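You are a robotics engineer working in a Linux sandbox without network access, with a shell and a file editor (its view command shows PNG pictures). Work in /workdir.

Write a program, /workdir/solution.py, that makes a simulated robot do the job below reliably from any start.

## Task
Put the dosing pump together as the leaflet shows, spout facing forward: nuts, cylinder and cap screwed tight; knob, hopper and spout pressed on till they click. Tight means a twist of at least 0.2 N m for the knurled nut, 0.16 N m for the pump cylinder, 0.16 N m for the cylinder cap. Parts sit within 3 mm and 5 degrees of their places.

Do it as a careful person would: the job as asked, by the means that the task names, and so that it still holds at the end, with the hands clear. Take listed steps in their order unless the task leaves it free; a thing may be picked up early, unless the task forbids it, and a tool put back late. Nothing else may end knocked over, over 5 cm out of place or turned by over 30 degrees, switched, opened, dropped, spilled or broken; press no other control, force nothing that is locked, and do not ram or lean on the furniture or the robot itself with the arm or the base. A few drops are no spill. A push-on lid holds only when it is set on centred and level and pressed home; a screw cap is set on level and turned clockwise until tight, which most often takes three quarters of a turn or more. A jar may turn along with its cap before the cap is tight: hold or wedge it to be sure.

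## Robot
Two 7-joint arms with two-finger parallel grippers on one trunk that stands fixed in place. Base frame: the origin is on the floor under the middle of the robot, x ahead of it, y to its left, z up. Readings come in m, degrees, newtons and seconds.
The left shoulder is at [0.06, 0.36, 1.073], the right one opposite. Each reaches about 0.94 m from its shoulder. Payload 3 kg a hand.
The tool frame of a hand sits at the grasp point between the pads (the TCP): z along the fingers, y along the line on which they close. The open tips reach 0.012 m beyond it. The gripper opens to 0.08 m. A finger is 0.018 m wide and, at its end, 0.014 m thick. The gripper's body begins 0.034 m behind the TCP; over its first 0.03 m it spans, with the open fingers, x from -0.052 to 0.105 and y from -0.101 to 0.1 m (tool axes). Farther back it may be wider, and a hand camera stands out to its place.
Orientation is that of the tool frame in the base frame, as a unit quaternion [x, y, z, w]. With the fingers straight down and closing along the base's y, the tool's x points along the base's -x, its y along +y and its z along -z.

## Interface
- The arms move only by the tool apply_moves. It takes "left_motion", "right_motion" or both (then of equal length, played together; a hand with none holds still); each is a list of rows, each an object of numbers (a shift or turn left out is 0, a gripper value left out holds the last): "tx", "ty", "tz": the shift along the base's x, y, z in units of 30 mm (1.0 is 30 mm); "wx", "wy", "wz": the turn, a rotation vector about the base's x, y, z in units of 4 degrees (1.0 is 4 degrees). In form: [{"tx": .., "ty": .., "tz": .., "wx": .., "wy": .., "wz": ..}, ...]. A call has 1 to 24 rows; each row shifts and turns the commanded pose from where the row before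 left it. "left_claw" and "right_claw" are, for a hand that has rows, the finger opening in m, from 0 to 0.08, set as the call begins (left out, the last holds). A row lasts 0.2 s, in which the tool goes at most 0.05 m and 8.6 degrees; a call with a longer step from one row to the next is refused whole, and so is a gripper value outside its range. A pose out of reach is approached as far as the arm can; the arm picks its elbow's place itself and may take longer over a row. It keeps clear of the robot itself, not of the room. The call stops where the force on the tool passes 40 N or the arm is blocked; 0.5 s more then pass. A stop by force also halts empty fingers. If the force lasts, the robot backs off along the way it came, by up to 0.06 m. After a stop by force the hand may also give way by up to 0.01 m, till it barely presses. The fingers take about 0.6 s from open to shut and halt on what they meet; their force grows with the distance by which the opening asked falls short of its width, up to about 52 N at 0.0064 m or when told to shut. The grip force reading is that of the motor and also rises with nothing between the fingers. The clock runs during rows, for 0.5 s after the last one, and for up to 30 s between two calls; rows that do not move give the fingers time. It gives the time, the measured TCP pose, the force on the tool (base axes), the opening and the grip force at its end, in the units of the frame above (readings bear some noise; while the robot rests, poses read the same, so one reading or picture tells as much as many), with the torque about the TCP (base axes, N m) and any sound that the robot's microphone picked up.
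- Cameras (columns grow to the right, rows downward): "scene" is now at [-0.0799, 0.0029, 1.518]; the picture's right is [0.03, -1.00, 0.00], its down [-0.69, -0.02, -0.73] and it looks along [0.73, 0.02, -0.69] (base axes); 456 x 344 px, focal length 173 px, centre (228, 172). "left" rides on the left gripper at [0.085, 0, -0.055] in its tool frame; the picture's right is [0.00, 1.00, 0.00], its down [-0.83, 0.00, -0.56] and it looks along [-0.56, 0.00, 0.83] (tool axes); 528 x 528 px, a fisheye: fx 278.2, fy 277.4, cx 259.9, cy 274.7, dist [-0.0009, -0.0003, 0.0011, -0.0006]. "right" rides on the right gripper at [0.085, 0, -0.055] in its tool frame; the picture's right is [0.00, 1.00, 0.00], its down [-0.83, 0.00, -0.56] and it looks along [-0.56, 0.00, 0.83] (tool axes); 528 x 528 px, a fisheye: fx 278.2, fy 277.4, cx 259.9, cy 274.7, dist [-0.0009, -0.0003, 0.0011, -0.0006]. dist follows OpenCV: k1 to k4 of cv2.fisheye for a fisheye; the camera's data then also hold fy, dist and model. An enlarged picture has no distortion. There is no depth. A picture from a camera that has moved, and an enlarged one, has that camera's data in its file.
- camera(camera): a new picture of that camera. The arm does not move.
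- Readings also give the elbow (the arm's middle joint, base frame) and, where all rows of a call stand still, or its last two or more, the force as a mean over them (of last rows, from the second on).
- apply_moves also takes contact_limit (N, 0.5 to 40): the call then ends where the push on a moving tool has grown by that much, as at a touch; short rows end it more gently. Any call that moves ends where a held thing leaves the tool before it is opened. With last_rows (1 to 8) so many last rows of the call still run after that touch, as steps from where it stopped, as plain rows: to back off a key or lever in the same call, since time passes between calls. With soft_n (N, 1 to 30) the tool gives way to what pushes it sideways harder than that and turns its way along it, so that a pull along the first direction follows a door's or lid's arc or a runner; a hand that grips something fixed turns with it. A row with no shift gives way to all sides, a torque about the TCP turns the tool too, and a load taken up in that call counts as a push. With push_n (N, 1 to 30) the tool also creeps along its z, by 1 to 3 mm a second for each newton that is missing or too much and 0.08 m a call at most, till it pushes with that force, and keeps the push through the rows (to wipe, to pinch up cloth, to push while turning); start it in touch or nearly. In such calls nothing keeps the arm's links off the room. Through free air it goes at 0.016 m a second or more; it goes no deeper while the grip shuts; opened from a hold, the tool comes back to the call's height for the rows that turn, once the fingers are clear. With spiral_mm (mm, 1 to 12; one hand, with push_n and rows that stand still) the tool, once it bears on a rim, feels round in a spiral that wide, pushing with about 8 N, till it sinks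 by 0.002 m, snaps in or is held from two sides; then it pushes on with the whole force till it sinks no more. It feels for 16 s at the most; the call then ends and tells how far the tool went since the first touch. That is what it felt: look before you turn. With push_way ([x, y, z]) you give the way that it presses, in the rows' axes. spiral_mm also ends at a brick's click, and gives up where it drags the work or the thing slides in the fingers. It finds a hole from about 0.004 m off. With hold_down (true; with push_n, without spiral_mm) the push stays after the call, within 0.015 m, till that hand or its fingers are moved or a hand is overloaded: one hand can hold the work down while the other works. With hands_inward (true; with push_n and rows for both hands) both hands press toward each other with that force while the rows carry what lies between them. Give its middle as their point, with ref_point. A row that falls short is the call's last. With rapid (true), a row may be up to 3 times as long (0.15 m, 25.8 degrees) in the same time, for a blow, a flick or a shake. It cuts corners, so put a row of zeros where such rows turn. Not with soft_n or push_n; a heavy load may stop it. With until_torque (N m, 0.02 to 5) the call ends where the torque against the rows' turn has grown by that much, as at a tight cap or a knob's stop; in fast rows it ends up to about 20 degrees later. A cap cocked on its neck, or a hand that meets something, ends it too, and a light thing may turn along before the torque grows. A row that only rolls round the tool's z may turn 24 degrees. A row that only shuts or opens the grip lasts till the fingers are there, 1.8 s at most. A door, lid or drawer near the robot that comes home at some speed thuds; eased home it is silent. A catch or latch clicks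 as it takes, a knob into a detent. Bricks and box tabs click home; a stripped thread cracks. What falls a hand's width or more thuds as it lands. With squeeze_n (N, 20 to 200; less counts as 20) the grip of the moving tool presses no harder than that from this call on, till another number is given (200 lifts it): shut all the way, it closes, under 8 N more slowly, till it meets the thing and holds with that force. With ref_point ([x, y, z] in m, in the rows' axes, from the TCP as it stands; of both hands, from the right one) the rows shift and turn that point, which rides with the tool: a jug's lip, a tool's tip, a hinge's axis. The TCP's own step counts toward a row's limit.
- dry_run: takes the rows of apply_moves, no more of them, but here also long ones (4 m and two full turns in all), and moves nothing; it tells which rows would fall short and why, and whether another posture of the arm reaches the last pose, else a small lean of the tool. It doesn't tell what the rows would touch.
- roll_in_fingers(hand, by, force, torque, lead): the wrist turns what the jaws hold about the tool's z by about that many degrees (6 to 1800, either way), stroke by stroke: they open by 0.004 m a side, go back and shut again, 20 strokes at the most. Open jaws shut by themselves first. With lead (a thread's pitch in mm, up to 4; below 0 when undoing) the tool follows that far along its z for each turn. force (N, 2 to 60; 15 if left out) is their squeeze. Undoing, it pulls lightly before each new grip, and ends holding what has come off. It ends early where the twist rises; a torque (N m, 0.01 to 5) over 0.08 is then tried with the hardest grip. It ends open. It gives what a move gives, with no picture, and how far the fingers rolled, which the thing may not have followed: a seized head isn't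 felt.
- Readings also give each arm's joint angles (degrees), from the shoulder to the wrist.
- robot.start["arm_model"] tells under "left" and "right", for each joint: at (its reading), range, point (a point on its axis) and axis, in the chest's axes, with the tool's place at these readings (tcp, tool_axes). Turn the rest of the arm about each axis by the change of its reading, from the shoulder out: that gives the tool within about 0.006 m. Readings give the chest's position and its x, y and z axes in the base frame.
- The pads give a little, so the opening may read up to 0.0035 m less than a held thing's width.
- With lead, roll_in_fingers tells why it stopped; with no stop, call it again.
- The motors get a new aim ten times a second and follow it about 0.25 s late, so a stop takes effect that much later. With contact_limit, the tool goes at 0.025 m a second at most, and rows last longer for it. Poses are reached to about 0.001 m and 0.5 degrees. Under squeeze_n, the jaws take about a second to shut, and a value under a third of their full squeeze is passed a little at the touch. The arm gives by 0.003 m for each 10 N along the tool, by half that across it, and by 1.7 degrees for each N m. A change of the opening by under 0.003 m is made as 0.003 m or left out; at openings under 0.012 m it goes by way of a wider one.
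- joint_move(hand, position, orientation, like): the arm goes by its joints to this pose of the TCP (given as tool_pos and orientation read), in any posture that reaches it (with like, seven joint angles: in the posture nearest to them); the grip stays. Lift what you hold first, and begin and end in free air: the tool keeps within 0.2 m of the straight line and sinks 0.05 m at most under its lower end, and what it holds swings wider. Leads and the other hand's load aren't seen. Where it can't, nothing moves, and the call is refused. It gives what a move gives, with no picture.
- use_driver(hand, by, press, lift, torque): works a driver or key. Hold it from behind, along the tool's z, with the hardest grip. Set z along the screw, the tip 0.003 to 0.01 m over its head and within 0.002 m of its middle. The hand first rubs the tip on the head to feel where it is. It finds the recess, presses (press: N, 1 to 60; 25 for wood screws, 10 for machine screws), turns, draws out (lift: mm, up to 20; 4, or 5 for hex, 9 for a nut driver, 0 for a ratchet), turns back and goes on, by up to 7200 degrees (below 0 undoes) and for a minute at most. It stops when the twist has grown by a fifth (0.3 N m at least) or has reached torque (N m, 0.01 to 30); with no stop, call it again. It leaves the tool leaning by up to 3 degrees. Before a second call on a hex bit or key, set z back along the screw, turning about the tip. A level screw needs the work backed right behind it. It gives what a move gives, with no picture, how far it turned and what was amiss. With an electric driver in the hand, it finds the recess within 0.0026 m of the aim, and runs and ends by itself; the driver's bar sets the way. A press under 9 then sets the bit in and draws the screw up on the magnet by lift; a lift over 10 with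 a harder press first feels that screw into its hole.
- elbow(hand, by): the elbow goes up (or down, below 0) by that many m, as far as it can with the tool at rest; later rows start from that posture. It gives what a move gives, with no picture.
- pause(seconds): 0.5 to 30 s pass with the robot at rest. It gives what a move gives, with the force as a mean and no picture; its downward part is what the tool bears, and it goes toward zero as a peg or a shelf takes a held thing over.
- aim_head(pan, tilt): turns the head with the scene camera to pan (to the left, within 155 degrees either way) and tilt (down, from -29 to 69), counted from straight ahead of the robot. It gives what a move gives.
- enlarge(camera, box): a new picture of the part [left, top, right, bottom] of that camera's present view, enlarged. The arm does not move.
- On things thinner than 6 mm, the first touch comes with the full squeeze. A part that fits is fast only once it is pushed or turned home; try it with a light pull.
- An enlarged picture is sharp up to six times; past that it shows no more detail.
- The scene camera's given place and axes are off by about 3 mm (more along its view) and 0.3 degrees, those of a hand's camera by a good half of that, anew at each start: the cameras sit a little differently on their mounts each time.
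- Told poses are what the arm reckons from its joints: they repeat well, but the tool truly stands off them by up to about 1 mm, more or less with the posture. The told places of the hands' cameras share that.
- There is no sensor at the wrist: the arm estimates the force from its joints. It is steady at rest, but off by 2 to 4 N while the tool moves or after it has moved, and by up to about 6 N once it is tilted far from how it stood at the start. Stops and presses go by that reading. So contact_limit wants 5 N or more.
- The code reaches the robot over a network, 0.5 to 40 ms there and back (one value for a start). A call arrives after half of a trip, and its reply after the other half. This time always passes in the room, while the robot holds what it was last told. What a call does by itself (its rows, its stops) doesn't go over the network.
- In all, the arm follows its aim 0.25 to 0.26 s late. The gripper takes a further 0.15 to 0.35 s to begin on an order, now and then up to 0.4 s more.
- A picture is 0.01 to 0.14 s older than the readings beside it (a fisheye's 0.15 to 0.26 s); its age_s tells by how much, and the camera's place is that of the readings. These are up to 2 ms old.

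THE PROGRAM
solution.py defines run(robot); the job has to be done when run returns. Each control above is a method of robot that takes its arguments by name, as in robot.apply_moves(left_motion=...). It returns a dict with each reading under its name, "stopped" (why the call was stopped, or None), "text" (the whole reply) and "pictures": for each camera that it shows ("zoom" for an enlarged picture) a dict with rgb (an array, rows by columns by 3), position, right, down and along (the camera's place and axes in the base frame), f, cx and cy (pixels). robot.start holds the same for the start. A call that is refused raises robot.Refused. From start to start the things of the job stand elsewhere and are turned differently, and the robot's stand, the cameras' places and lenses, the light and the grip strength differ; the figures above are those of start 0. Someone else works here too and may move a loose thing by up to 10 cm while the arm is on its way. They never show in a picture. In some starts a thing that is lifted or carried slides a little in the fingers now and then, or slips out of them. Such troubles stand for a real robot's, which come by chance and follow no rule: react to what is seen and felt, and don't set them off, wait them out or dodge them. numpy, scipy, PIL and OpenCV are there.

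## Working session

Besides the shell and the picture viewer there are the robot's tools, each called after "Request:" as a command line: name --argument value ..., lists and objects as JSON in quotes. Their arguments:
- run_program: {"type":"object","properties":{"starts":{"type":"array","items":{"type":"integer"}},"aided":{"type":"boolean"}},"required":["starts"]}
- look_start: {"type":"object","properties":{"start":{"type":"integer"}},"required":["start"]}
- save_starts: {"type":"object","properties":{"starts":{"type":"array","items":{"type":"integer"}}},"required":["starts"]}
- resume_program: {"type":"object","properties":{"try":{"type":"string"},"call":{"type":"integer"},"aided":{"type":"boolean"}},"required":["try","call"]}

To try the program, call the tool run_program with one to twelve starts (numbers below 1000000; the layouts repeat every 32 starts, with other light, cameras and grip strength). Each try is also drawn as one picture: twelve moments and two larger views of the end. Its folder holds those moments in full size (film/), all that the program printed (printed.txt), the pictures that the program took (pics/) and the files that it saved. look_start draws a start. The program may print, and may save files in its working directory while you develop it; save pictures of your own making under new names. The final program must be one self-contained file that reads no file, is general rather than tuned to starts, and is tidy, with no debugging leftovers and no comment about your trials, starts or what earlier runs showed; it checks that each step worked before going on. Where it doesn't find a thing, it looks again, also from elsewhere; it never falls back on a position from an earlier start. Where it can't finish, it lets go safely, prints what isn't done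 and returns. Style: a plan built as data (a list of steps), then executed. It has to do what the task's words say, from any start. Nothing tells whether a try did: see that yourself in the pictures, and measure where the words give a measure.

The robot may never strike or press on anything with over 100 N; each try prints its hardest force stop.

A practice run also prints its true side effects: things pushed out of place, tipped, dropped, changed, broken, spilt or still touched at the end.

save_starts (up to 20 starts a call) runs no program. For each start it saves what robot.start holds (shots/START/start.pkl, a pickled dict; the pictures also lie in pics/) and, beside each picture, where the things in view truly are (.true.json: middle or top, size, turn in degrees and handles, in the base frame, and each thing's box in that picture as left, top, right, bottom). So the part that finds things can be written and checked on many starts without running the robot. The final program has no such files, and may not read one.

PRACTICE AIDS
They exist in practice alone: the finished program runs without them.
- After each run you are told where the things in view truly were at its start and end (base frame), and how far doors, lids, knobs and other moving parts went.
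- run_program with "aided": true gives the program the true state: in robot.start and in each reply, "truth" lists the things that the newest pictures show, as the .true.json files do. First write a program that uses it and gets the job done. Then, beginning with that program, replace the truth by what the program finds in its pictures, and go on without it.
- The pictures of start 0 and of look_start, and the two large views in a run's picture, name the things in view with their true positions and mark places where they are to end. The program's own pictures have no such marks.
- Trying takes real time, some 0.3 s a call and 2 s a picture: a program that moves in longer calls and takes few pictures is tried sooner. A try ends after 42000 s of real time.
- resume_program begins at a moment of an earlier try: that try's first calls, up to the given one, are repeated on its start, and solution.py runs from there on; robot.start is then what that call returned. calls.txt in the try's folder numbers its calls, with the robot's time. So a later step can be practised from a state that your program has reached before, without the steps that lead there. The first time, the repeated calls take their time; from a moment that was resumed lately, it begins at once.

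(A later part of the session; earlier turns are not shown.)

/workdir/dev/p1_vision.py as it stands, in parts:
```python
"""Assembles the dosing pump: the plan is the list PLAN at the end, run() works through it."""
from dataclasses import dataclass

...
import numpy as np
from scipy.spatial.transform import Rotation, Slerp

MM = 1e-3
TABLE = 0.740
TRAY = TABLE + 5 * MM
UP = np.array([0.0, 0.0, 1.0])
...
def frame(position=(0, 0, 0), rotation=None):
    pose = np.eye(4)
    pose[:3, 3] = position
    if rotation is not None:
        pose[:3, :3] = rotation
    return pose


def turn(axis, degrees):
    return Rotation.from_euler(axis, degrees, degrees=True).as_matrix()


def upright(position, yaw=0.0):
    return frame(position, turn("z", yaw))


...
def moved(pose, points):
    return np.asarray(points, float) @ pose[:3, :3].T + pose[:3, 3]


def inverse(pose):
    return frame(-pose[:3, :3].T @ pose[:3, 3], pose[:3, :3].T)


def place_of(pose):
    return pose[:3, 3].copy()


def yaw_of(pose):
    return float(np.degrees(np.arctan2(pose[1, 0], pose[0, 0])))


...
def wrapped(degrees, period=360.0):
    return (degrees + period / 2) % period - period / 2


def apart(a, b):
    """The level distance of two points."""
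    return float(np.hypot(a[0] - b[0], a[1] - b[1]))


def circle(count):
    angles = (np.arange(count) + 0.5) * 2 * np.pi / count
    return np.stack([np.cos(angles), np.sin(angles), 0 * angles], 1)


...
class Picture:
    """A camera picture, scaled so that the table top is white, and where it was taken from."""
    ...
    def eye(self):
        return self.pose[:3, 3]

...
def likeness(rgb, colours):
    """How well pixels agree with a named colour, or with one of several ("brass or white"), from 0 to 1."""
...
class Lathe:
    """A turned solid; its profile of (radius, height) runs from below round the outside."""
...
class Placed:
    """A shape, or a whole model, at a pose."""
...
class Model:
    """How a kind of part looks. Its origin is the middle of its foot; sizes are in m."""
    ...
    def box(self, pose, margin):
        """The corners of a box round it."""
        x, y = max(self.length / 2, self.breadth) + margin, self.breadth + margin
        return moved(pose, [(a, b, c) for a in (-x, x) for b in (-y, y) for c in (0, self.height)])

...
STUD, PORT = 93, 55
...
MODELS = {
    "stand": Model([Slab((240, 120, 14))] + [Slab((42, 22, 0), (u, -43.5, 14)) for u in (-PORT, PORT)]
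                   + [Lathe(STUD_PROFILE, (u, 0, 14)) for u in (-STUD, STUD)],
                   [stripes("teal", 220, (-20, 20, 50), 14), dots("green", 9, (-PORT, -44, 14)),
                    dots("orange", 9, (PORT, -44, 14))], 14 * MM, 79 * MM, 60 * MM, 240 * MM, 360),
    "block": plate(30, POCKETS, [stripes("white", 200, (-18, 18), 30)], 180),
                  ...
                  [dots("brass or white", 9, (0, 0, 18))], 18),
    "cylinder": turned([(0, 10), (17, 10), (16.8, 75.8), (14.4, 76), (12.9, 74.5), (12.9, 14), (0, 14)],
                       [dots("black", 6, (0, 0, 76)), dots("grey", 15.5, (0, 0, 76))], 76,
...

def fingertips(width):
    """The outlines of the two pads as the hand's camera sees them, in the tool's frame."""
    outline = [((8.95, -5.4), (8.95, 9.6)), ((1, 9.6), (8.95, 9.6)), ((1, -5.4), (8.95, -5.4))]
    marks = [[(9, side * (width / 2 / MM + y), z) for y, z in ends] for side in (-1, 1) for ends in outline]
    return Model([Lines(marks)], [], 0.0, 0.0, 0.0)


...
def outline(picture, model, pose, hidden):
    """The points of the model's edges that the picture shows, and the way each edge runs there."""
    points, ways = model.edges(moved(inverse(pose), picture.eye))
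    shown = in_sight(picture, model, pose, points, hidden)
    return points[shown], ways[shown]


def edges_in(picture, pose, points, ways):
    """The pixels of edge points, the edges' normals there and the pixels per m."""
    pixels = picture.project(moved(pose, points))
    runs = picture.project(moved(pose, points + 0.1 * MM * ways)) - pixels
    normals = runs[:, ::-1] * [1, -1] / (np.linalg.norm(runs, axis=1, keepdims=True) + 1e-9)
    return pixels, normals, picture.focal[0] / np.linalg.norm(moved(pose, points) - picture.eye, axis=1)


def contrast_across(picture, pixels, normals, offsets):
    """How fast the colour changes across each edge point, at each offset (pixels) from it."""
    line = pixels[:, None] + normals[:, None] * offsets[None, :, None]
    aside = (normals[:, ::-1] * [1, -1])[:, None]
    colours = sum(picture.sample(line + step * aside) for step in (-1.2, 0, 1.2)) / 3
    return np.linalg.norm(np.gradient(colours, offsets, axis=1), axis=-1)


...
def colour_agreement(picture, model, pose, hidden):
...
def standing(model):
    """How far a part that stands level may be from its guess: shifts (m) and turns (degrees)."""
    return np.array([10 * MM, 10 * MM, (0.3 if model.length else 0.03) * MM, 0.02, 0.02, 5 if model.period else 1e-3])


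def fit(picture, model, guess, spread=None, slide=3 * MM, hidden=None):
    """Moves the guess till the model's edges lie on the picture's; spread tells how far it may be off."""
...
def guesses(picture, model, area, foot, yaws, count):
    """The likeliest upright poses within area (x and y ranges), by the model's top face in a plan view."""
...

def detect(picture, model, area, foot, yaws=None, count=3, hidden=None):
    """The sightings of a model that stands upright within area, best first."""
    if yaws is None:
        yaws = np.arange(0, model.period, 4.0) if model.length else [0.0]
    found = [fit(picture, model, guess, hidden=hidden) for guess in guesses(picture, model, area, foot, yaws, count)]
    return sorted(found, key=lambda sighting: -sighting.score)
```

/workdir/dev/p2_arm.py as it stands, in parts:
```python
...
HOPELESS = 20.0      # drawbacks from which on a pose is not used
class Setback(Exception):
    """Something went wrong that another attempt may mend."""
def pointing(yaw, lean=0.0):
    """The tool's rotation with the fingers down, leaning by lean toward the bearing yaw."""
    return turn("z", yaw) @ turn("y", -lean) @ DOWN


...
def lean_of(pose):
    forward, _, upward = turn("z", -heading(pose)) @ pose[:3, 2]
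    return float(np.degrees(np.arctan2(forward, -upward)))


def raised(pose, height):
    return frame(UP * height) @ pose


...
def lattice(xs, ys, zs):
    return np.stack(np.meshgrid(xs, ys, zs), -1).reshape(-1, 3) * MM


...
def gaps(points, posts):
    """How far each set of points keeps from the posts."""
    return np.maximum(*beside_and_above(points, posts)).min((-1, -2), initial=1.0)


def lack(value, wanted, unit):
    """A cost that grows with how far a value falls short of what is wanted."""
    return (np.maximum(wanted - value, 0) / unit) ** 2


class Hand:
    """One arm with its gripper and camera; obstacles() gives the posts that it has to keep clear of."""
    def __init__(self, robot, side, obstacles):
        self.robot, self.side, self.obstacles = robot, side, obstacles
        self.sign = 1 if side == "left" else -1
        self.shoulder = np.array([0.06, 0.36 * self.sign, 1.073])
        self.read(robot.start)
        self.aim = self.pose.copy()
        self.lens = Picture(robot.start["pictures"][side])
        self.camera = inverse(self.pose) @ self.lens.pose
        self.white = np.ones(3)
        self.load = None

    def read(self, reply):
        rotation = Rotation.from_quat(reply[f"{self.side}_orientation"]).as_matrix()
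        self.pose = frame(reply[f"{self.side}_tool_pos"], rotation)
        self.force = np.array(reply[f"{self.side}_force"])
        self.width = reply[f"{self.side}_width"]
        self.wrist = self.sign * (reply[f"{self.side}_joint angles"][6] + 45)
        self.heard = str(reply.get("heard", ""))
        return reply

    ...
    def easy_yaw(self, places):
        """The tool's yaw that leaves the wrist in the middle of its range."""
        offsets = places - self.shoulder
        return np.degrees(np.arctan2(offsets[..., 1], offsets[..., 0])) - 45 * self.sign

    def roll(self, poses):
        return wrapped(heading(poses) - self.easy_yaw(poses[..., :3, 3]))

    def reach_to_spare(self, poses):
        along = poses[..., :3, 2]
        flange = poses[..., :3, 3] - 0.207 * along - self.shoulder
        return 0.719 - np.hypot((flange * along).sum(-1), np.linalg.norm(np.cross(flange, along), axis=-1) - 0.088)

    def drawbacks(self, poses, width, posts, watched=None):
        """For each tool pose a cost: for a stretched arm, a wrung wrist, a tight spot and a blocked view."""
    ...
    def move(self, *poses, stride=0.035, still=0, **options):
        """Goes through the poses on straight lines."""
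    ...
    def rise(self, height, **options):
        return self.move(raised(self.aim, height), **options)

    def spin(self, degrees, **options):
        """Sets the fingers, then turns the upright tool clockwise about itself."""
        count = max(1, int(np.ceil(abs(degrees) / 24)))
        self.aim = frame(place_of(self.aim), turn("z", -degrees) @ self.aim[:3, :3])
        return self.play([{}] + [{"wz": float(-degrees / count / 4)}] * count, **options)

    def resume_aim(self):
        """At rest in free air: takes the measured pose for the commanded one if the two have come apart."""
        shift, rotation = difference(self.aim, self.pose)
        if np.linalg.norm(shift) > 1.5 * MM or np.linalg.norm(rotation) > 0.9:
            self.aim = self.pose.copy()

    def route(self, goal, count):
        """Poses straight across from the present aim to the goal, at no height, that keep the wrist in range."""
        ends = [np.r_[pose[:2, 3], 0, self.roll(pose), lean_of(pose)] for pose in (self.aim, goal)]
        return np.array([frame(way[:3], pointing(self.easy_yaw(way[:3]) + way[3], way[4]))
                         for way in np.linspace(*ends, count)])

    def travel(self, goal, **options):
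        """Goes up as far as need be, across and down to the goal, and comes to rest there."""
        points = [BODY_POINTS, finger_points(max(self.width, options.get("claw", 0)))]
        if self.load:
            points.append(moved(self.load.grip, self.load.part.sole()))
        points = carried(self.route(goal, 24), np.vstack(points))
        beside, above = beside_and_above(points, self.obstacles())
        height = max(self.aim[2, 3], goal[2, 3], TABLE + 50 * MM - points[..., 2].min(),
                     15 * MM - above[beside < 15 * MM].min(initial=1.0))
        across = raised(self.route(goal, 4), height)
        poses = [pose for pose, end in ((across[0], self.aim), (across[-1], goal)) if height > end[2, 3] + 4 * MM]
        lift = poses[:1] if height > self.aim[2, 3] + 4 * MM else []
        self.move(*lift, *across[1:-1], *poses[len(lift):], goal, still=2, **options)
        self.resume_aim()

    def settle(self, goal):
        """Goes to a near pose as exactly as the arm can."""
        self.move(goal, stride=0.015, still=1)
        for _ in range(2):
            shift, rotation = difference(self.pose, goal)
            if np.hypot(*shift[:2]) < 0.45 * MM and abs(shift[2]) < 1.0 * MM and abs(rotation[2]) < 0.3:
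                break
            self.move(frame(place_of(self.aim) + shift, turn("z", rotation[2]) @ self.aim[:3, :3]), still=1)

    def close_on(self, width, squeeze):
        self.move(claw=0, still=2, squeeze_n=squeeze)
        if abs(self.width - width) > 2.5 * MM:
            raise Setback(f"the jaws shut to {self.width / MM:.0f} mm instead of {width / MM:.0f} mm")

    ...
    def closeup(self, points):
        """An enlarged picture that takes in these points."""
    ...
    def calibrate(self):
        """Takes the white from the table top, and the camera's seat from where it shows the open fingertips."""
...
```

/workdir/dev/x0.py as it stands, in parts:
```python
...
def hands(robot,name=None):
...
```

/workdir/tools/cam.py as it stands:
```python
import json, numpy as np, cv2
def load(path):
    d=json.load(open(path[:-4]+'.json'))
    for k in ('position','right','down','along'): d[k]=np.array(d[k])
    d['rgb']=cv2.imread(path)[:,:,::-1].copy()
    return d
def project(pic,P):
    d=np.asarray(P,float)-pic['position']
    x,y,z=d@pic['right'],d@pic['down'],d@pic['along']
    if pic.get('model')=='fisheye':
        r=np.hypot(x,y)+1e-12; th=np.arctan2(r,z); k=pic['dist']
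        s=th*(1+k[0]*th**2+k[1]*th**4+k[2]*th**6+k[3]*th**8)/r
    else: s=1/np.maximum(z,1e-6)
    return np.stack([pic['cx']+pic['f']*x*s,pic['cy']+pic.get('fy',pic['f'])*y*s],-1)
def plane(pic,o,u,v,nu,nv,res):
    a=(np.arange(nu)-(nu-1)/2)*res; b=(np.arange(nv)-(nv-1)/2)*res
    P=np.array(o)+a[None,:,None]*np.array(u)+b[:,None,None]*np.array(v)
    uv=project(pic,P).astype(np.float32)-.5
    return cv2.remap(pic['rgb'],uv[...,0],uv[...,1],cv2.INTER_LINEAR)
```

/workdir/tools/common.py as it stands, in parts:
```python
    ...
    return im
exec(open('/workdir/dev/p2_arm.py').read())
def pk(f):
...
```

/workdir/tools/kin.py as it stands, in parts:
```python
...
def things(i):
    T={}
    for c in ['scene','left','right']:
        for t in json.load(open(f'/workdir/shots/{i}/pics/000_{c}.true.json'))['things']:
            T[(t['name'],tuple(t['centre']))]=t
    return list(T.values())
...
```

```bash
cd /workdir && python3 - <<'E'
import re
s=open('dev/p2_arm.py').read()
old=s[s.index("        across = raised(self.route(goal, 4), height)"):s.index("        self.resume_aim()\n\n    def settle")]
new='''        first = 0 if height > self.aim[2, 3] + 4 * MM else 1
        last = 4 if height > goal[2, 3] + 4 * MM else 3
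        self.move(*raised(self.route(goal, 4), height)[first:last], goal, still=2, **options)
'''
s=s.replace(old,new)
s=s.replace('''    def settle(self, goal):
        """Goes to a near pose as exactly as the arm can."""''','''    def settle(self, goal, yaw_slack=3.0):
        """Goes to a near pose as exactly as the arm can."""''').replace("abs(rotation[2]) < 0.3:","abs(rotation[2]) < yaw_slack:")
s=s.replace('''        self.heard = str(reply.get("heard", ""))
''','''        self.clicked |= "snap" in str(reply.get("heard"))
''').replace('''        self.read(robot.start)
        self.aim''','''        self.clicked = False
        self.read(robot.start)
        self.aim''')
s=s.replace('''    def close_on(self''','''    def screw_home(self, torque, pitch):
        """Screws on what is between the fingers; tells whether the twist rose to the torque."""
        reply = self.read(self.robot.roll_in_fingers(hand=self.side, by=900, force=15, torque=torque, lead=pitch))
        self.aim = self.pose.copy()
        return "torque asked for" in (reply["stopped"] or "")

    def close_on(self''')
open('dev/p2_arm.py','w').write(s)

s=open('dev/p1_vision.py').read()
i=s.index("def detect(")
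s=s[:i]+'''def best_turn(picture, model, place, yaws, hidden):
    """The upright pose at this place whose outline lies on the most contrast."""
    def merit(pose):
        pixels, normals, _ = edges_in(picture, pose, *outline(picture, model, pose, hidden))
        if not len(pixels):
            return -np.inf
        contrast = contrast_across(picture, pixels, normals, np.arange(-2.0, 2.1)).max(1)
        return (contrast / (contrast + 0.03) - 0.5).sum()

    return max((upright(place, yaw) for yaw in yaws), key=merit)


def detect(picture, model, area, floor, yaws=None, count=3, hidden=None):
    """The sightings of a model that stands upright within area, on the height floor(place)."""
    if yaws is None:
        yaws = np.arange(0, model.period or 1, 4.0)
    found = []
    for guess in guesses(picture, model, area, floor(np.mean(area, 1)), yaws if model.length else yaws[:1], count):
        guess[2, 3] = floor(place_of(guess))
        seen = fit(picture, model, guess, hidden=hidden)
        if model.period and not model.length and seen.score > 0.15:
            seen = fit(picture, model, best_turn(picture, model, place_of(seen.pose), yaws, hidden), hidden=hidden)
        found.append(seen)
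    return found
'''
s=s.replace("from scipy.spatial.transform import Rotation, Slerp","from scipy.spatial.transform import Rotation")
s=s.replace('''

def fingertips(width):''','''# The ends of the pins that a nut, the cap and the knob go over; their origin is the tip.
PINS = {
    "stud": Placed(Lathe([(0, 0), (4, 0), (4, 11), (3, 12), (0, 12)]), frame(-12 * MM * UP)),
    "rod": Placed(Lathe([(0, 0), (4.8, 0), (4.8, 19.8), (3.5, 20), (3.5, 27), (2.5, 28), (0, 28)]), frame(-28 * MM * UP)),
}


def fingertips(width):''')
open('dev/p1_vision.py','w').write(s)
E
cat > dev/p3_job.py <<'E'


# ---------------------------------------------------------------- the parts and the bench

@dataclass(frozen=True)
class Grip:
    """How a kind of part is held, in mm, N and degrees."""
    height: float        # of the TCP over the part's foot
    width: float         # what the jaws read on it
    opening: float       # on the way to it
    squeeze: float
    leans: tuple
    ways: tuple = (0,)   # the tool's yaws on the part
    shift: float = 0.0   # of the TCP from the part's axis, along the way

    def holds(self):
        """The tool's poses in the part's frame."""
        return [frame(turn("z", way) @ (self.shift, 0, self.height) * MM, pointing(way, lean) @ turn("z", flip))
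                for way in self.ways for lean in self.leans for flip in (0, 180)]


FLAT, LOW, TALL = (0, -10, 10), (0, 10, 20), (0, 10, 20, 30, 40)
GRIPS = {
    "block": Grip(20, 48, 64, 40, FLAT),
    "gasket": Grip(8, 47.4, 64, 20, (0,)),
    "cover": Grip(21, 48, 64, 40, FLAT),
    "hopper": Grip(90, 54.6, 75, 30, TALL),
    "knob": Grip(19, 24.7, 45, 30, LOW),
    "spout": Grip(47, 18.5, 38, 40, LOW, (45, 135), 5.5),
    "seat": Grip(25, 23, 45, 30, LOW),
    "piston": Grip(90, 9.3, 35, 30, TALL),
    "cylinder": Grip(70, 33.4, 55, 30, TALL),
    "cap": Grip(20, 41, 60, 30, LOW),
    "nut": Grip(18, 27, 48, 30, LOW),
    "ball": Grip(18.5, 14.6, 35, 20, (0,)),
}
PAIRED = ("seat", "ball", "nut")
RIBS = 12 * MM  # the gasket lies on ribs in its tray


@dataclass(eq=False)
class Part:
    kind: str
    pose: np.ndarray
    fast: bool = False  # it has clicked home

    @property
    def model(self):
        return MODELS[self.kind]

    def spine(self):
        half = max(self.model.length / 2 - self.model.breadth, 0) / MM
        return lattice(np.linspace(-half, half, 1 + int(half / 10)), 0, 0)

    def sole(self):
        """Points round its foot, in its own frame."""
        return (self.spine()[:, None] + circle(8) * self.model.breadth).reshape(-1, 3)

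    def posts(self, base=np.eye(4)):
        """Upright posts that cover it: rows of x, y, radius and top."""
        return [(x, y, self.model.breadth, z + self.model.height) for x, y, z in moved(base @ self.pose, self.spine())]


@dataclass
class Load:
    part: Part
    grip: np.ndarray     # the part's pose in the tool's frame
    turning: np.ndarray  # its turn at its place on the stand


@dataclass
class Tray:
    """A rectangle in the plane, with points as complex numbers."""
    centre: complex
    axis: complex
    size: tuple

    def distance(self, points):
        local = (points - self.centre) / self.axis
        return np.maximum(np.abs(local.real) - self.size[0] / 2, np.abs(local.imag) - self.size[1] / 2)


def flat(place):
    return complex(place[0], place[1])


def around(place, reach):
    return np.array([(place[0] - reach, place[0] + reach), (place[1] - reach, place[1] + reach)])


def group(shapes):
    """Shapes that are fitted as one; they lie within the room of the finished pump."""
    return Model(shapes, [], 0.0, 0.19, 0.06, 0.24)


def any_of(*tests):
    return lambda points: np.any([test(points) for test in tests], 0)


class Bench:
    """What is known of the things on the table, and how the hands look for them."""

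    def __init__(self, robot):
        self.hands = self.left, self.right = Hand(robot, "left", self.posts), Hand(robot, "right", self.posts)
        self.busy = None
        self.stand = None
        self.loose = []
        self.fitted = []  # with their poses in the stand's frame
        self.last_seen = {}
        self.trays = []
        self.front = 0.57

    def site(self, u, height):
        return self.stand @ frame((u * MM, 0, height * MM))

    def posts(self, without=None):
        posts = [post for part in self.loose if part is not without for post in part.posts()]
        if self.stand is not None:
            posts += [post for part in self.fitted if part is not without for post in part.posts(self.stand)]
            posts += [(x, y, 4 * MM, z) for x, y, z in moved(self.stand, lattice((-STUD, STUD), 0, 79))]
        return np.array(posts).reshape(-1, 4)

    def assembly(self, without=None):
        return group([MODELS["stand"]] + [Placed(part.model, part.pose) for part in self.fitted if part is not without])

    def floor(self, kind, place):
        if kind == "stand" or not any(tray.distance(flat(place)) < 0 for tray in self.trays):
            return TABLE
        return TRAY + RIBS if kind == "gasket" else TRAY

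    # ---- sharing the room

    def use(self, hand):
        """Gives the room over the table to this hand."""
        if self.busy not in (hand, None):
            self.park(self.busy)
        self.busy = hand
        return hand

    @staticmethod
    def park(hand):
        place = np.array([0.5, 0.42 * hand.sign, 1.0])
        hand.travel(frame(place, pointing(hand.easy_yaw(place) + np.clip(hand.roll(hand.aim), -90, 90))))

    def overlook(self, spot):
        """Brings a free hand to where its camera overlooks this spot of the table."""
        hand = self.use(min(self.hands, key=lambda h: apart(h.shoulder, spot) + bool(h.load) - 0.1 * (h is self.busy)))
        way = np.array([spot[0] - 0.04, spot[1]]) - hand.shoulder[:2]
        way *= min(1.0, 0.76 / np.linalg.norm(way))
        hand.travel(frame((*hand.shoulder[:2] + way, 1.01), pointing(0)), claw=0.08)
        return hand

    def lookouts(self, near):
        """Looks from over this spot first, then from over all the others."""
        others = [(x, y) for x in (0.66, 0.84) for y in (-0.45, -0.2, 0.05, 0.3, 0.55)]
        for spot in [near] + sorted(others, key=lambda spot: apart(spot, near)):
            yield self.overlook(spot), around(spot, 0.17)

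    # ---- finding

    def note_tray(self, picture):
        cell = 3 * MM
        xs, ys = np.arange(0.5, 1.0, cell), picture.eye[1] + np.arange(-0.3, 0.3, cell)
        plan, shown = picture.plan(xs, ys, TRAY + 5 * MM)
        mask = cv2.morphologyEx(np.uint8(shown & (likeness(plan, "navy") > 0.5)), cv2.MORPH_OPEN, np.ones((3, 3)))
        mask = cv2.morphologyEx(np.pad(mask, 12), cv2.MORPH_CLOSE, np.ones((21, 21)))[12:-12, 12:-12]
        outlines = cv2.findContours(mask, cv2.RETR_EXTERNAL, cv2.CHAIN_APPROX_SIMPLE)[0]
        if not outlines:
            raise Setback("no tray is in view")
        corners = cv2.boxPoints(cv2.minAreaRect(max(outlines, key=cv2.contourArea))) * cell
        corners = xs[0] + corners[:, 1] + 1j * (ys[0] + corners[:, 0])
        sides = np.diff(corners[:3])
        tray = Tray(corners.mean(), sides[0] / abs(sides[0]), tuple(np.abs(sides) + 2 * cell))
        self.trays = [known for known in self.trays if known.distance(tray.centre) > 0] + [tray]
        return tray

    def note_front(self, picture):
        xs = np.arange(0.45, 0.65, 3 * MM)
        plan, shown = picture.plan(xs, picture.eye[1] + np.arange(-0.2, 0.2, 5 * MM), TABLE)
        on_table = (likeness(plan, "table") * shown).mean(1)
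        self.front = xs[np.argmax(on_table[4:] - on_table[:-4]) + 2]

    def missing(self, kind):
        known = self.loose + self.fitted + [hand.load.part for hand in self.hands if hand.load]
        return (2 if kind in PAIRED else 1) - sum(part.kind == kind for part in known)

    def scan(self, hand, kinds, area):
        """Notes the parts of these kinds that stand within the area and aren't known yet."""
        if MODELS[kinds[0]].length:
            views = [(hand.view(), area)]
        else:
            halves = [[(low, (low + high) / 2), ((low + high) / 2, high)] for low, high in area]
            tiles = [np.array([xs, ys]) for xs in halves[0] for ys in halves[1]]
            views = [(hand.closeup(lattice(*(tile + (-0.02, 0.02)) / MM, (TABLE / MM, 840))), tile) for tile in tiles]
        for kind in kinds:
            hidden = any_of(hand.hides, *[Placed(part.model, part.pose).contains for part in self.loose])
            sightings = [seen for picture, tile in views for seen in
                         detect(picture, MODELS[kind], tile, partial(self.floor, kind), hidden=hidden)]
            for seen in sorted(sightings, key=lambda seen: -seen.score):
                part = Part(kind, seen.pose)
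                free = gaps(moved(part.pose, part.spine())[None], self.posts())[0] > 0.6 * part.model.breadth
                if seen.score > 0.3 and free and self.missing(kind):
                    self.loose.append(part)

    def find(self, kind):
        """A loose part of this kind; if none is known, the table is searched."""
        places = self.lookouts(self.last_seen.get(kind, (0.76, 0.35 if MODELS[kind].length else -0.25)))
        while not any(part.kind == kind for part in self.loose):
            hand, area = next(places, (None, None))
            if hand is None:
                raise Setback(f"the {kind} is nowhere to be seen")
            self.scan(hand, [kind], area)
        return next(part for part in self.loose if part.kind == kind)

    def find_stand(self):
        for hand, area in self.lookouts((0.75, 0.06) if self.stand is None else place_of(self.stand)):
            picture = hand.view()
            sightings = [fit(picture, self.assembly(), guess, standing(MODELS["stand"]), 6 * MM, hand.hides)
                         for guess in guesses(picture, MODELS["stand"], area, TABLE, np.arange(0, 360, 4.0), 3)]
            for seen in sightings:
                seen.colour = colour_agreement(picture, MODELS["stand"], seen.pose, hand.hides)
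            seen = max(sightings, key=lambda seen: seen.score, default=None)
            if seen and seen.score > 0.25:
                self.stand = upright((*seen.pose[:2, 3], TABLE), yaw_of(seen.pose))
                return
        raise Setback("the stand is nowhere to be seen")

    # ---- measuring from close by

    def measure_loose(self, hand, part):
        """Measures a part from over it, and forgets it if it is gone."""
        model, before = part.model, place_of(part.pose)
        picture = hand.closeup(model.box(part.pose, 20 * MM))
        yaws = yaw_of(part.pose) + np.array([0, -4, 4, -8, 8, -12, 12] if model.period else [0])
        sightings = detect(picture, model, around(before, 20 * MM), lambda _: before[2], yaws, 2, hand.hides)
        seen = max(sightings, key=lambda seen: seen.score, default=None)
        self.last_seen[part.kind] = before
        if not seen or seen.score < 0.33:
            self.loose.remove(part)
            raise Setback(f"the {part.kind} is not where it was")
        part.pose = upright((*seen.pose[:2, 3], before[2]), yaw_of(seen.pose))
        if apart(before, place_of(part.pose)) > 10 * MM:
            raise Setback(f"the {part.kind} has been moved")

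    @staticmethod
    def measure_load(hand):
        """Measures how the part sits in the fingers."""
        model, guess = hand.load.part.model, hand.pose @ hand.load.grip
        picture = hand.closeup(model.box(guess, 10 * MM))
        tilt = max(0.3, model.height / (80 * MM))
        if model.length:
            spread = (3 * MM, 0.5 * MM, 3 * MM, 0.3, 3, 0.5)
        else:
            spread = (2 * MM, 2 * MM, 0.05 * MM, tilt, tilt, 3 if model.period else 1e-3)
        seen = fit(picture, model, guess, spread, 2 * MM, hand.hides)
        if seen.support < 0.4 or apart(place_of(seen.pose), place_of(guess)) > 2 * MM:
            slid = (5 * MM, 5 * MM, 5 * MM, 6, 6, 5 if model.period else 1e-3)
            seen = max(seen, fit(picture, model, guess, slid, 8 * MM, hand.hides), key=lambda seen: seen.support)
        if seen.support < 0.25:
            raise Setback(f"the {hand.load.part.kind} can't be made out in the fingers")
        hand.load.grip = inverse(hand.pose) @ seen.pose

    def screens(self, hand):
        """What hides the stand from a hand's camera."""
        if not hand.load:
            return hand.hides
        return any_of(hand.hides, Placed(hand.load.part.model, hand.pose @ hand.load.grip).contains)

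    def measure_stand(self, hand, points, without=None):
        """Measures the stand, with what is on it, by the edges near these points; gives the picture."""
        picture, hidden = hand.closeup(points), self.screens(hand)
        if without:
            hidden = any_of(hidden, Placed(without.model, self.stand @ without.pose).contains)
        seen = fit(picture, self.assembly(without), self.stand, (5 * MM, 5 * MM, 0.03 * MM, 0.02, 0.02, 0.7),
                   4 * MM, hidden)
        if seen.support < 0.3:
            raise Setback("the stand is not where it was")
        self.stand = upright((*seen.pose[:2, 3], TABLE), yaw_of(seen.pose))
        return picture

    def measure_fitted(self, hand, part):
        """Where a part sits on the stand, chiefly how high; None if it isn't there."""
        picture = self.measure_stand(hand, part.model.box(self.stand @ part.pose, 18 * MM), without=part)
        hidden = any_of(hand.hides, Placed(self.assembly(part), self.stand).contains)
        spread = (0.5 * MM, 0.5 * MM, 4 * MM, 1, 1, 3 if part.model.period else 1e-3)
        seen = fit(picture, part.model, self.stand @ part.pose, spread, 6 * MM, hidden)
        return inverse(self.stand) @ seen.pose if seen.support > 0.15 else None

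    # ---- after a setback

    def recover(self):
        """Frees the working hand, and looks where the stand is now."""
        hand = self.busy
        if hand is None:
            return
        if hand.load and abs(hand.width - GRIPS[hand.load.part.kind].width * MM) > 3 * MM:
            self.last_seen[hand.load.part.kind] = place_of(hand.pose)
            hand.load = None
        if not hand.load:
            hand.move(claw=hand.width + 12 * MM, still=1)
        hand.move(raised(hand.pose, 30 * MM), contact_limit=20, still=2)
        hand.resume_aim()
        if self.stand is not None and not hand.load:
            self.find_stand()

    def clear_hands(self):
        """Puts back what a hand still holds, and takes the hands away."""
        for hand in self.hands:
            if hand.load:
                goal = hand.load.part.pose @ inverse(hand.load.grip)
                self.use(hand).travel(raised(goal, 30 * MM))
                hand.move(goal, contact_limit=8)
                hand.move(claw=hand.width + 12 * MM, still=1)
                self.loose.append(hand.load.part)
                hand.load = None
                hand.rise(40 * MM)
        self.use(None)


# ---------------------------------------------------------------- steps

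class Survey:
    """Calibrates the cameras and finds the trays, the parts and the stand."""

    def __str__(self):
        return "finding the parts"

    def do(self, bench):
        for hand, plates in ((bench.right, False), (bench.left, True)):
            bench.use(hand).travel(frame((0.71, 0.32 if plates else -0.22, 1.02), pointing(0)), claw=0.08)
            hand.calibrate()
            view = hand.view()
            bench.note_front(view)
            centre = bench.note_tray(view).centre
            kinds = [kind for kind in GRIPS if bool(MODELS[kind].length) == plates]
            bench.scan(hand, kinds, around((centre.real, centre.imag), 0.14))
        bench.find_stand()


class BringNear:
    """Draws the stand by its studs to where the arms can work on it with the tool upright.

    Points of the table are complex numbers here. A stand that is pulled by one stud trails
    behind it like a cart, with TRAIL for its wheelbase."""
    TRAIL = 0.2
    SIDES = np.array([-1, 1])[:, None, None]
    WAYS = np.exp(1j * np.radians(np.arange(0, 360, 15)))[:, None]
    LENGTHS = np.arange(1, 11) * 0.02
    RIM = np.r_[np.add.outer((-60j, 60j), np.linspace(-120, 120, 13)).ravel(),
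                np.add.outer((-120, 120), np.linspace(-40j, 40j, 5)).ravel()] * MM

    def __str__(self):
        return "bringing the stand within reach"

    def room(self, bench, centres, axes):
        """How far the stand keeps from the trays and from parts that stand outside them."""
        rim = centres[..., None] + axes[..., None] * self.RIM
        strays = [post for part in bench.loose if part.pose[2, 3] < TRAY for post in part.posts()]
        return np.min([tray.distance(rim).min(-1) for tray in bench.trays]
                      + [np.abs(rim - flat(post)).min(-1) - post[2] for post in strays], 0)

    def awkwardness(self, bench, centres, axes):
        studs = np.max([np.abs(centres + u * MM * axes - flat(bench.right.shoulder)) for u in (-STUD, STUD)], 0)
        nearest = centres.real - 120 * MM * np.abs(axes.real) - 60 * MM * np.abs(axes.imag)
        return (lack(-studs, -0.775, 5 * MM) + lack(-np.abs(centres - flat(bench.left.shoulder)), -0.77, 5 * MM)
                + lack(nearest - bench.front, 0, 12 * MM))

    def pulls(self, bench, centre, axis):
        """Where each pull (by side, way and length) takes the stand, and what it costs."""
        end = axis * self.SIDES
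        angle = np.angle(end / self.WAYS)
        after = self.WAYS * np.exp(2j * np.arctan(np.tan(angle / 2) * np.exp(-self.LENGTHS / self.TRAIL)))
        start = centre + STUD * MM * end
        finish = start + self.WAYS * self.LENGTHS
        centres, axes = finish - STUD * MM * after, after * self.SIDES
        wanted = min(15 * MM, self.room(bench, np.array(centre), np.array(axis)))
        tightest = np.minimum.accumulate(self.room(bench, centres, axes), -1)
        stretch = np.min([np.maximum(np.abs(start - flat(hand.shoulder)), np.abs(finish - flat(hand.shoulder)))
                          for hand in bench.hands], 0)
        cost = (3 + 8 * self.LENGTHS + lack(tightest, wanted, 4 * MM) + lack(-stretch, -0.785, 4 * MM)
                + lack(-np.abs(angle), -1.8, 0.2) + lack(centres.real - bench.front, 50 * MM, 4 * MM))
        return centres, axes, cost

    def best_pull(self, bench):
        """The stud and the shift that begin the best way of up to two pulls; None if the stand may stay."""
        centre, axis = flat(place_of(bench.stand)), flat(bench.stand[:, 0])
        staying = self.awkwardness(bench, np.array(centre), np.array(axis))
        if staying < 3:
            return None
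        centres, axes, cost = self.pulls(bench, centre, axis)
        total = cost + self.awkwardness(bench, centres, axes)
        promise = cost + np.sqrt(total - cost)
        for index in zip(*np.unravel_index(np.argsort(promise, axis=None)[:80], cost.shape)):
            if cost[index] + 3 < total.min():
                *further, then = self.pulls(bench, centres[index], axes[index])
                total[index] = min(total[index], cost[index] + (then + self.awkwardness(bench, *further)).min())
        side, way, length = np.unravel_index(np.argmin(total), total.shape)
        if total.min() >= staying:
            return None
        shift = self.WAYS[way, 0] * self.LENGTHS[length]
        return STUD * self.SIDES[side, 0, 0], np.array([shift.real, shift.imag, 0])

    @staticmethod
    def pull(bench, u, shift):
        stud, posts = place_of(bench.site(u, 60)), bench.posts()
        posts = posts[np.linalg.norm(posts[:, :2] - stud[:2], axis=1) > MM]
        poses = np.array([frame(stud, pointing(yaw)) for yaw in range(0, 360, 10)])
        across = np.abs(poses[:, :3, 0] @ shift) / np.linalg.norm(shift)
        costs = np.array([np.max([hand.drawbacks(frame(share * shift) @ poses, 0.04, posts) for share in (0, 0.5, 1)], 0)
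                          + 2 * across + np.abs(hand.roll(poses) - hand.wrist) / 200 + 2 * (hand is not bench.busy)
                          for hand in bench.hands])
        which, index = np.unravel_index(np.argmin(costs), costs.shape)
        hand = bench.use(bench.hands[which])
        hand.travel(raised(poses[index], 60 * MM), claw=0.04)
        bench.measure_stand(hand, stud + lattice((-60, 60), (-60, 60), (-46, 19)))
        grasp = frame(place_of(bench.site(u, 60)), poses[index, :3, :3])
        if hand.move(raised(grasp, 40 * MM), grasp, contact_limit=8):
            raise Setback("the fingers met something on the way to the stud")
        hand.close_on(7.5 * MM, 200)
        hand.move(raised(grasp, 8 * MM), frame(shift + 8 * MM * UP) @ grasp, contact_limit=30)
        hand.move(frame((*hand.aim[:2, 3], grasp[2, 3]), grasp[:3, :3]), stride=4 * MM)
        hand.move(claw=0.04, still=1)
        bench.stand = frame(place_of(hand.pose) - place_of(grasp)) @ bench.stand
        hand.rise(45 * MM)

    def do(self, bench):
        for _ in range(6):
            pull = self.best_pull(bench)
            if pull is None:
                return
            self.pull(bench, *pull)
            bench.find_stand()


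def hand_over(bench, part, height, width):
    """Brings a hand upright over a fitted part and measures the stand there.

    Gives the hand, and its pose with the TCP on the part's axis at this height (mm) over the table."""
    u = part.pose[0, 3] / MM
    poses = np.array([frame(place_of(bench.site(u, height)), pointing(yaw)) for yaw in range(0, 360, 5)])
    watched = moved(bench.stand @ part.pose, UP * part.model.height)
    costs = np.array([hand.drawbacks(poses, width, bench.posts(part), watched)
                      + np.abs(hand.roll(poses) - hand.wrist) / 100 + 5 * (hand is not bench.busy)
                      for hand in bench.hands])
    which, index = np.unravel_index(np.argmin(costs), costs.shape)
    if costs.min() > 2 * HOPELESS:
        raise Setback(f"no hand gets at the {part.kind}")
    hand = bench.use(bench.hands[which])
    hand.travel(raised(poses[index], 35 * MM), claw=width)
    bench.measure_stand(hand, part.model.box(bench.stand @ part.pose, 18 * MM))
    return hand, frame(place_of(bench.site(u, height)), poses[index, :3, :3])


def push_down(bench, part, depths):
    """Pushes on a fitted part with the fingertips, by these further depths (mm) or till it clicks."""
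    top = (part.pose[2, 3] + part.model.height) / MM
    hand, pose = hand_over(bench, part, top + 12, max(0, GRIPS[part.kind].width - 16) * MM)
    hand.settle(raised(pose, 12 * MM))
    hand.clicked, bias = False, hand.force
    hand.rise(-16 * MM, contact_limit=8)
    for depth in depths:
        giving = np.clip(hand.force - bias, -10, 10) * (0.15 * MM, 0.15 * MM, 0)
        if hand.clicked or hand.move(frame(giving - depth * MM * UP) @ hand.aim, stride=9 * MM, firmly=True):
            break
    hand.move(frame((*hand.aim[:2, 3], pose[2, 3] + 35 * MM), hand.aim[:3, :3]), still=2)
    hand.resume_aim()
    return hand.clicked


class Press:
    """Presses a part on till it clicks."""

    def __str__(self):
        return "pressing it on"

    def do(self, bench, part):
        part.fast = part.fast or push_down(bench, part, (4, 4, 4, 3, 9))
        if not part.fast:
            raise Setback(f"the {part.kind} didn't click")


@dataclass
class Screw:
    """Runs a part down its thread in long strokes of the wrist, then tightens it to the torque."""
    height: float   # of the TCP over the table, mm
    degrees: float  # about how far it turns
    pitch: float
    torque: float
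    STROKE = 264

    def __str__(self):
        return "screwing it tight"

    def do(self, bench, part):
        opening = (GRIPS[part.kind].width + 10) * MM
        hand, pose = hand_over(bench, part, self.height, opening)
        hand.move(raised(pose, 25 * MM))
        hand.settle(pose)
        back = hand.wrist - self.STROKE / 2
        for _ in range(int(self.degrees / self.STROKE) + 2):
            hand.spin(back, claw=opening)
            back = -self.STROKE
            if hand.spin(self.STROKE, claw=0, squeeze_n=22, until_torque=0.45):
                break
        hand.spin(hand.wrist, claw=opening)
        tight = any(hand.screw_home(self.torque, self.pitch) for _ in range(3))
        hand.rise(40 * MM, claw=opening, still=2)
        hand.resume_aim()
        if not tight:
            raise Setback(f"the {part.kind} didn't come tight")


@dataclass
class Mount:
    """Brings a part to its place; heights are those of its foot over the table, in mm."""
    kind: str
    u: float        # its place along the stand
    entry: float    # where it meets what guides it
    release: float  # where it is let go
    home: float     # where it ends
    finish: object = None
    pin: str = ""   # the pin that it is aimed at, if it goes over one

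    def __str__(self):
        side = "" if self.u == 0 else " on the IN side" if self.u < 0 else " on the OUT side"
        return f"setting the {self.kind} in{side}" + (f" and {self.finish}" if self.finish else "")

    def choose(self, bench, part):
        """The hand, its hold on the part and the part's turn at its place that have the fewest drawbacks."""
        grip, posts = GRIPS[self.kind], bench.posts(part)
        turns = np.array([upright((0, 0, 0), yaw) for yaw in np.arange(0, 360, part.model.period or 15)])
        options = []
        for hand in bench.hands:
            for hold in grip.holds():
                picks, places = part.pose @ turns @ hold, bench.site(self.u, self.release) @ turns @ hold
                if min(hand.reach_to_spare(picks).max(), hand.reach_to_spare(places).max()) < 0:
                    continue
                picking = (hand.drawbacks(picks, grip.opening * MM, posts, moved(part.pose, UP * part.model.face))
                           + np.abs(hand.roll(picks) - hand.wrist) / 200 + abs(lean_of(hold)) / 12)
                placing = hand.drawbacks(places, (grip.width + 10) * MM, posts, place_of(bench.site(self.u, self.entry)))
                cost = picking[:, None] + placing + np.abs(hand.roll(picks)[:, None] - hand.roll(places)) / 100
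                i, j = np.unravel_index(np.argmin(cost), cost.shape)
                options.append((cost[i, j], hand, turns[i] @ hold, turns[j] @ inverse(turns[i])))
        cost, *choice = min(options, key=lambda option: option[0], default=[np.inf])
        if cost > 2 * HOPELESS:
            raise Setback(f"no hand can take the {self.kind} to its place")
        return choice

    def take(self, bench):
        part, grip = bench.find(self.kind), GRIPS[self.kind]
        hand, hold, turning = self.choose(bench, part)
        bench.use(hand).travel(raised(part.pose @ hold, (110 if part.model.length else 45) * MM), claw=grip.opening * MM)
        bench.measure_loose(hand, part)
        grasp = part.pose @ hold
        if part.model.length:
            hand.move(raised(grasp, 35 * MM))
        if hand.move(raised(grasp, 30 * MM), grasp, contact_limit=8):
            raise Setback(f"the fingers met something on the way to the {self.kind}")
        hand.close_on(grip.width * MM, grip.squeeze)
        held = inverse(hand.pose) @ part.pose
        held[1, 3] = 0
        bench.loose.remove(part)
        hand.load = Load(part, held, turning)
        hand.rise(20 * MM, stride=10 * MM)
        return hand

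    def aim(self, bench, hand):
        """Carries the part over its place, and measures both; gives the part's pose at the entry."""
        load, model = hand.load, MODELS[self.kind]
        hover = raised(bench.site(self.u, self.entry) @ load.turning, 25 * MM)
        if model.length:
            hover = min((hover @ frame((0, side * 0.115, 0)) for side in (-1, 1)),
                        key=lambda pose: apart(place_of(pose), hand.shoulder))
        hand.travel(hover @ inverse(load.grip))
        bench.measure_load(hand)
        entry = bench.site(self.u, self.entry)
        seen = model.box(bench.site(0, 14), 30 * MM) if model.length else moved(entry, lattice((-32, 32), (-32, 32), -8))
        picture = bench.measure_stand(hand, seen)
        entry = bench.site(self.u, self.entry)
        if self.pin:
            tip = fit(picture, group([PINS[self.pin]]), entry, (1.5 * MM, 1.5 * MM, 0.03 * MM, 0.3, 0.3, 1e-3),
                      2 * MM, bench.screens(hand))
            if tip.support > 0.35:
                entry[:2, 3] = tip.pose[:2, 3]
        return entry @ load.turning

    def insert(self, hand, entry):
        """Lowers the part from its entry; where it bears on a rim, the hand feels for the way in."""
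        plate = MODELS[self.kind].length > 0
        tool = entry @ inverse(hand.load.grip)
        if plate:
            hand.move(raised(tool, 20 * MM))
        hand.settle(raised(tool, 5 * MM), yaw_slack=0.3 if plate else 1.0)
        hand.clicked = False

        def still_to_go():
            return (hand.pose @ hand.load.grip)[2, 3] - TABLE - self.release * MM

        for spirals_left in (2, 1, 0):
            hand.rise(-max(still_to_go(), 0) - 1.5 * MM, contact_limit=16 if plate else 9, still=1)
            if still_to_go() < 1.8 * MM:
                return
            before = still_to_go()
            if spirals_left:
                hand.move(still=3, push_n=8, push_way=[0, 0, -1], spiral_mm=3)
                hand.aim = hand.pose.copy()
            if before - still_to_go() < 1.5 * MM:
                break
        hand.move(raised(tool, 10 * MM), contact_limit=25)
        raise Setback(f"the {self.kind} didn't go in")

    def set_in(self, bench):
        hand = next((bench.use(hand) for hand in bench.hands if hand.load), None) or self.take(bench)
        self.insert(hand, self.aim(bench, hand))
        height = self.release if self.finish else self.home
        part = Part(self.kind, frame((self.u * MM, 0, height * MM)) @ hand.load.turning, hand.clicked)
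        bench.fitted.append(part)
        hand.load = None
        hand.move(claw=hand.width + 10 * MM, still=1)
        hand.rise((110 if part.model.length else 35) * MM, still=2)
        hand.resume_aim()
        return part

    def do(self, bench):
        placed = [part for part in bench.fitted if part.kind == self.kind and abs(part.pose[0, 3] - self.u * MM) < MM]
        part = placed[0] if placed else self.set_in(bench)
        if self.finish:
            self.finish.do(bench, part)
            part.pose[2, 3] = self.home * MM
        seen = bench.measure_fitted(bench.busy, part)


NUT = Screw(height=84, degrees=2200, pitch=1.25, torque=0.3)
PLAN = [
    Survey(),
    BringNear(),
    Mount("block", 0, entry=79, release=14, home=14),
    Mount("seat", -PORT, entry=44, release=35, home=26),
    Mount("seat", PORT, entry=44, release=35, home=26),
    Mount("ball", -PORT, entry=47, release=47, home=32),
    Mount("ball", PORT, entry=47, release=47, home=32),
    Mount("gasket", 0, entry=79, release=47.5, home=44),
    Mount("cover", 0, entry=79, release=47, home=47),
    Mount("nut", -STUD, entry=79, release=75, home=67, finish=NUT, pin="stud"),
    Mount("nut", STUD, entry=79, release=75, home=67, finish=NUT, pin="stud"),
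    Mount("cylinder", 0, entry=67, release=61, home=57, finish=Screw(height=128, degrees=720, pitch=1.5, torque=0.25)),
    Mount("piston", 0, entry=133, release=72, home=72),
    Mount("cap", 0, entry=172, release=128, home=124, pin="rod",
          finish=Screw(height=144, degrees=720, pitch=1.5, torque=0.25)),
    Mount("knob", 0, entry=172, release=165, home=164, finish=Press(), pin="rod"),
    Mount("hopper", -PORT, entry=67, release=58, home=57, finish=Press()),
    Mount("spout", PORT, entry=67, release=58, home=57, finish=Press()),
]
ATTEMPTS = 5


def carry_out(step, bench, refused):
    """Does a step, with further attempts after setbacks; tells whether it is done."""
    for attempt in range(ATTEMPTS):
        try:
            if attempt:
                bench.recover()
            step.do(bench)
            return True
        except (Setback, refused) as trouble:
            print(f"Setback in {step}: {trouble}")
    return False


def run(robot):
    bench = Bench(robot)
    remaining = list(PLAN)
    while remaining and carry_out(remaining[0], bench, robot.Refused):
        print(f"Done: {remaining.pop(0)}")
    for step in remaining:
        print(f"Not done: {step}")
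    try:
        if remaining:
            bench.recover()
        bench.clear_hands()
    except (Setback, robot.Refused) as trouble:
        print(f"Not done: taking the hands away ({trouble})")
E
sed -i 's/^from dataclasses import dataclass$/from dataclasses import dataclass\nfrom functools import partial/' dev/p1_vision.py
cat tools/mk.sh
```

```text
#!/bin/bash
# mk.sh files... -> solution.py
cat "$@" > /workdir/solution.py
```

```bash
cd /workdir && cat > tools/whole.py <<'E'
import sys,glob,time,os; sys.path.insert(0,'/workdir/tools')
from cam import load
from kin import things,pickle
for f in ('p1_vision','p2_arm','p3_job'): exec(compile(open(f'/workdir/dev/{f}.py').read(),f,'exec'))
np.set_printoptions(precision=3,suppress=True,linewidth=200)
def white(d):
    p=Picture(d,white=(1,1,1)); im,ok=p.plan(np.arange(.58,.9,.004),p.eye[1]+np.arange(-.3,.3,.004),TABLE)
    im=im[ok]; L=im.sum(1); return np.median(im[L>np.median(L)],0)
def true_pose(t):
    c=np.array(t['centre']); n=t['name'].split()[1]
    if n=='spout': c=c+turn('z',t['yaw'])@[0,0.0146,0]
    return upright([c[0],c[1],t['foot_top_z'][0] if n!='spout' else .745],t['yaw'] if MODELS[n].period else 0)
def draw(p,model,pose,im=None,hidden=None,k=1):
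    if im is None: im=cv2.resize(np.clip(p.rgb*175,0,255).astype(np.uint8),None,fx=k,fy=k,interpolation=cv2.INTER_CUBIC)
    for q in p.project(moved(pose,outline(p,model,pose,hidden)[0])): cv2.circle(im,tuple(np.round((q+.5)*k-.5).astype(int).tolist()),1,(255,0,255),-1)
    return im
E
cat > tools/t_scan.py <<'E'
exec(open('/workdir/tools/whole.py').read())
class R: pass
for i in sorted(map(int,os.listdir('/workdir/data/survey'))):
    fs=sorted(glob.glob(f'/workdir/data/survey/{i}/*.png')); D=[load(f) for f in fs]
    r=R(); r.start=pickle.load(open(f'/workdir/shots/{i}/start.pkl','rb')); b=Bench(r); T=things(i)
    L=Picture(D[0],white=white(D[0])); W=Picture(D[1],white=white(D[1])); Z=Picture(D[2],white=white(D[1]))
    b.left.pose=frame((.70,.32,1.04),pointing(0)); b.right.pose=frame((.72,-.2,1.0),pointing(0))
    b.left.view=lambda:L; b.right.view=lambda:W; b.right.closeup=lambda p:Z
    out=f'{i:2d}'; t0=time.process_time()
    for hand,plates in ((b.right,False),(b.left,True)):
        v=hand.view(); b.note_front(v); t=b.note_tray(v); c=t.centre
        kinds=[k for k in GRIPS if bool(MODELS[k].length)==plates]
        mid=np.mean([true_pose(x)[:2,3] for x in T if x['name'].split()[1] in kinds],0)
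        out+=f' front {b.front:.3f} tray {np.array(t.size)} off {np.array([c.real,c.imag])-mid}'
        b.scan(hand,kinds,around((c.real,c.imag),.14))
    print(out,'%.1fs'%(time.process_time()-t0))
    o=''
    for p in b.loose:
        tr=min((true_pose(t) for t in T if t['name'].split()[1]==p.kind),key=lambda q:apart(q[:2,3],p.pose[:2,3]))
        o+=f' {p.kind[:4]} {apart(tr[:2,3],p.pose[:2,3])*1e3:.0f}'+(f'/{wrapped(yaw_of(p.pose)-yaw_of(tr),p.model.period):.0f}' if p.model.period else '')
    print('  ',len(b.loose),o)
E
python3 tools/t_scan.py
```

```text
 1 front 0.567 tray [0.3   0.249] off [ 0.005 -0.002] front 0.570 tray [0.049 0.241] off [-0.118  0.022] 5.7s
   15  hopp 3 knob 2 spou 3/1 seat 2 seat 1 pist 3 cyli 1 cap 1 nut 3 nut 3 ball 3 ball 244 bloc 2/-0 gask 13/1 cove 5/0
 2 front 0.528 tray [0.243 0.303] off [0.013 0.001] front 0.519 tray [0.253 0.287] off [0.001 0.006] 6.0s
   15  hopp 6 knob 4 spou 10/-1 seat 3 seat 4 pist 5 cyli 3 cap 3 nut 6 nut 6 ball 6 ball 4 bloc 4/-0 gask 3/-0 cove 3/-0
 4 front 0.525 tray [0.285 0.246] off [ 0.001 -0.   ] front 0.516 tray [0.243 0.285] off [-0.003 -0.005] 5.4s
   15  hopp 0 knob 1 spou 5/0 seat 0 seat 0 pist 1 cyli 1 cap 1 nut 1 nut 1 ball 1 ball 240 bloc 3/-0 gask 3/-0 cove 3/-0
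 5 front 0.522 tray [0.294 0.249] off [ 0.    -0.002] front 0.519 tray [0.244 0.285] off [0.001 0.002] 6.0s
   15  hopp 2 knob 2 spou 5/0 seat 2 seat 2 pist 1 cyli 1 cap 2 nut 3 nut 2 ball 3 ball 3 bloc 2/-0 gask 2/-0 cove 3/-0
 8 front 0.567 tray [0.248 0.293] off [ 0.004 -0.002] front 0.573 tray [0.286 0.245] off [-0.001 -0.003] 6.3s
   15  hopp 3 knob 3 spou 4/2 seat 2 seat 3 pist 3 cyli 3 cap 3 nut 2 nut 3 ball 1 ball 3 bloc 1/0 gask 1/0 cove 1/0
 9 front 0.522 tray [0.248 0.31 ] off [ 0.01 -0.  ] front 0.516 tray [0.243 0.284] off [-0.002 -0.002] 5.9s
   15  hopp 2 knob 2 spou 5/-1 seat 2 seat 1 pist 3 cyli 2 cap 2 nut 3 nut 2 ball 4 ball 3 bloc 3/0 gask 3/0 cove 4/0
13 front 0.570 tray [0.294 0.248] off [ 0.002 -0.003] front 0.570 tray [0.283 0.242] off [-0.004 -0.002] 6.3s
   15  hopp 2 knob 1 spou 4/1 seat 1 seat 1 pist 2 cyli 2 cap 2 nut 1 nut 2 ball 3 ball 179 bloc 5/0 gask 4/0 cove 3/0
21 front 0.525 tray [0.288 0.247] off [0.001 0.   ] front 0.522 tray [0.247 0.288] off [ 0.002 -0.001] 5.7s
   15  hopp 0 knob 1 spou 6/1 seat 1 seat 2 pist 0 cyli 0 cap 2 nut 1 nut 1 ball 2 ball 1 bloc 2/0 gask 2/0 cove 2/0
23 front 0.570 tray [0.288 0.246] off [ 0.002 -0.003] front 0.567 tray [0.289 0.246] off [ 0.    -0.002] 6.2s
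   15  hopp 3 knob 3 spou 3/1 seat 2 seat 3 pist 3 cyli 3 cap 3 nut 3 nut 3 ball 3 ball 3 bloc 0/-0 gask 0/-0 cove 0/-0
28 front 0.573 tray [0.284 0.244] off [ 0.003 -0.003] front 0.570 tray [0.286 0.233] off [-0.003 -0.009] 5.9s
   15  hopp 2 knob 3 spou 4/1 seat 4 seat 4 pist 3 cyli 3 cap 4 nut 4 nut 4 ball 6 ball 5 bloc 1/0 gask 1/0 cove 2/0
30 front 0.573 tray [0.248 0.289] off [0.004 0.001] front 0.567 tray [0.244 0.289] off [-0.    -0.002] 5.7s
   15  hopp 4 knob 4 spou 7/0 seat 3 seat 3 pist 4 cyli 4 cap 3 nut 4 nut 3 ball 3 ball 2 bloc 1/0 gask 1/0 cove 1/0
```

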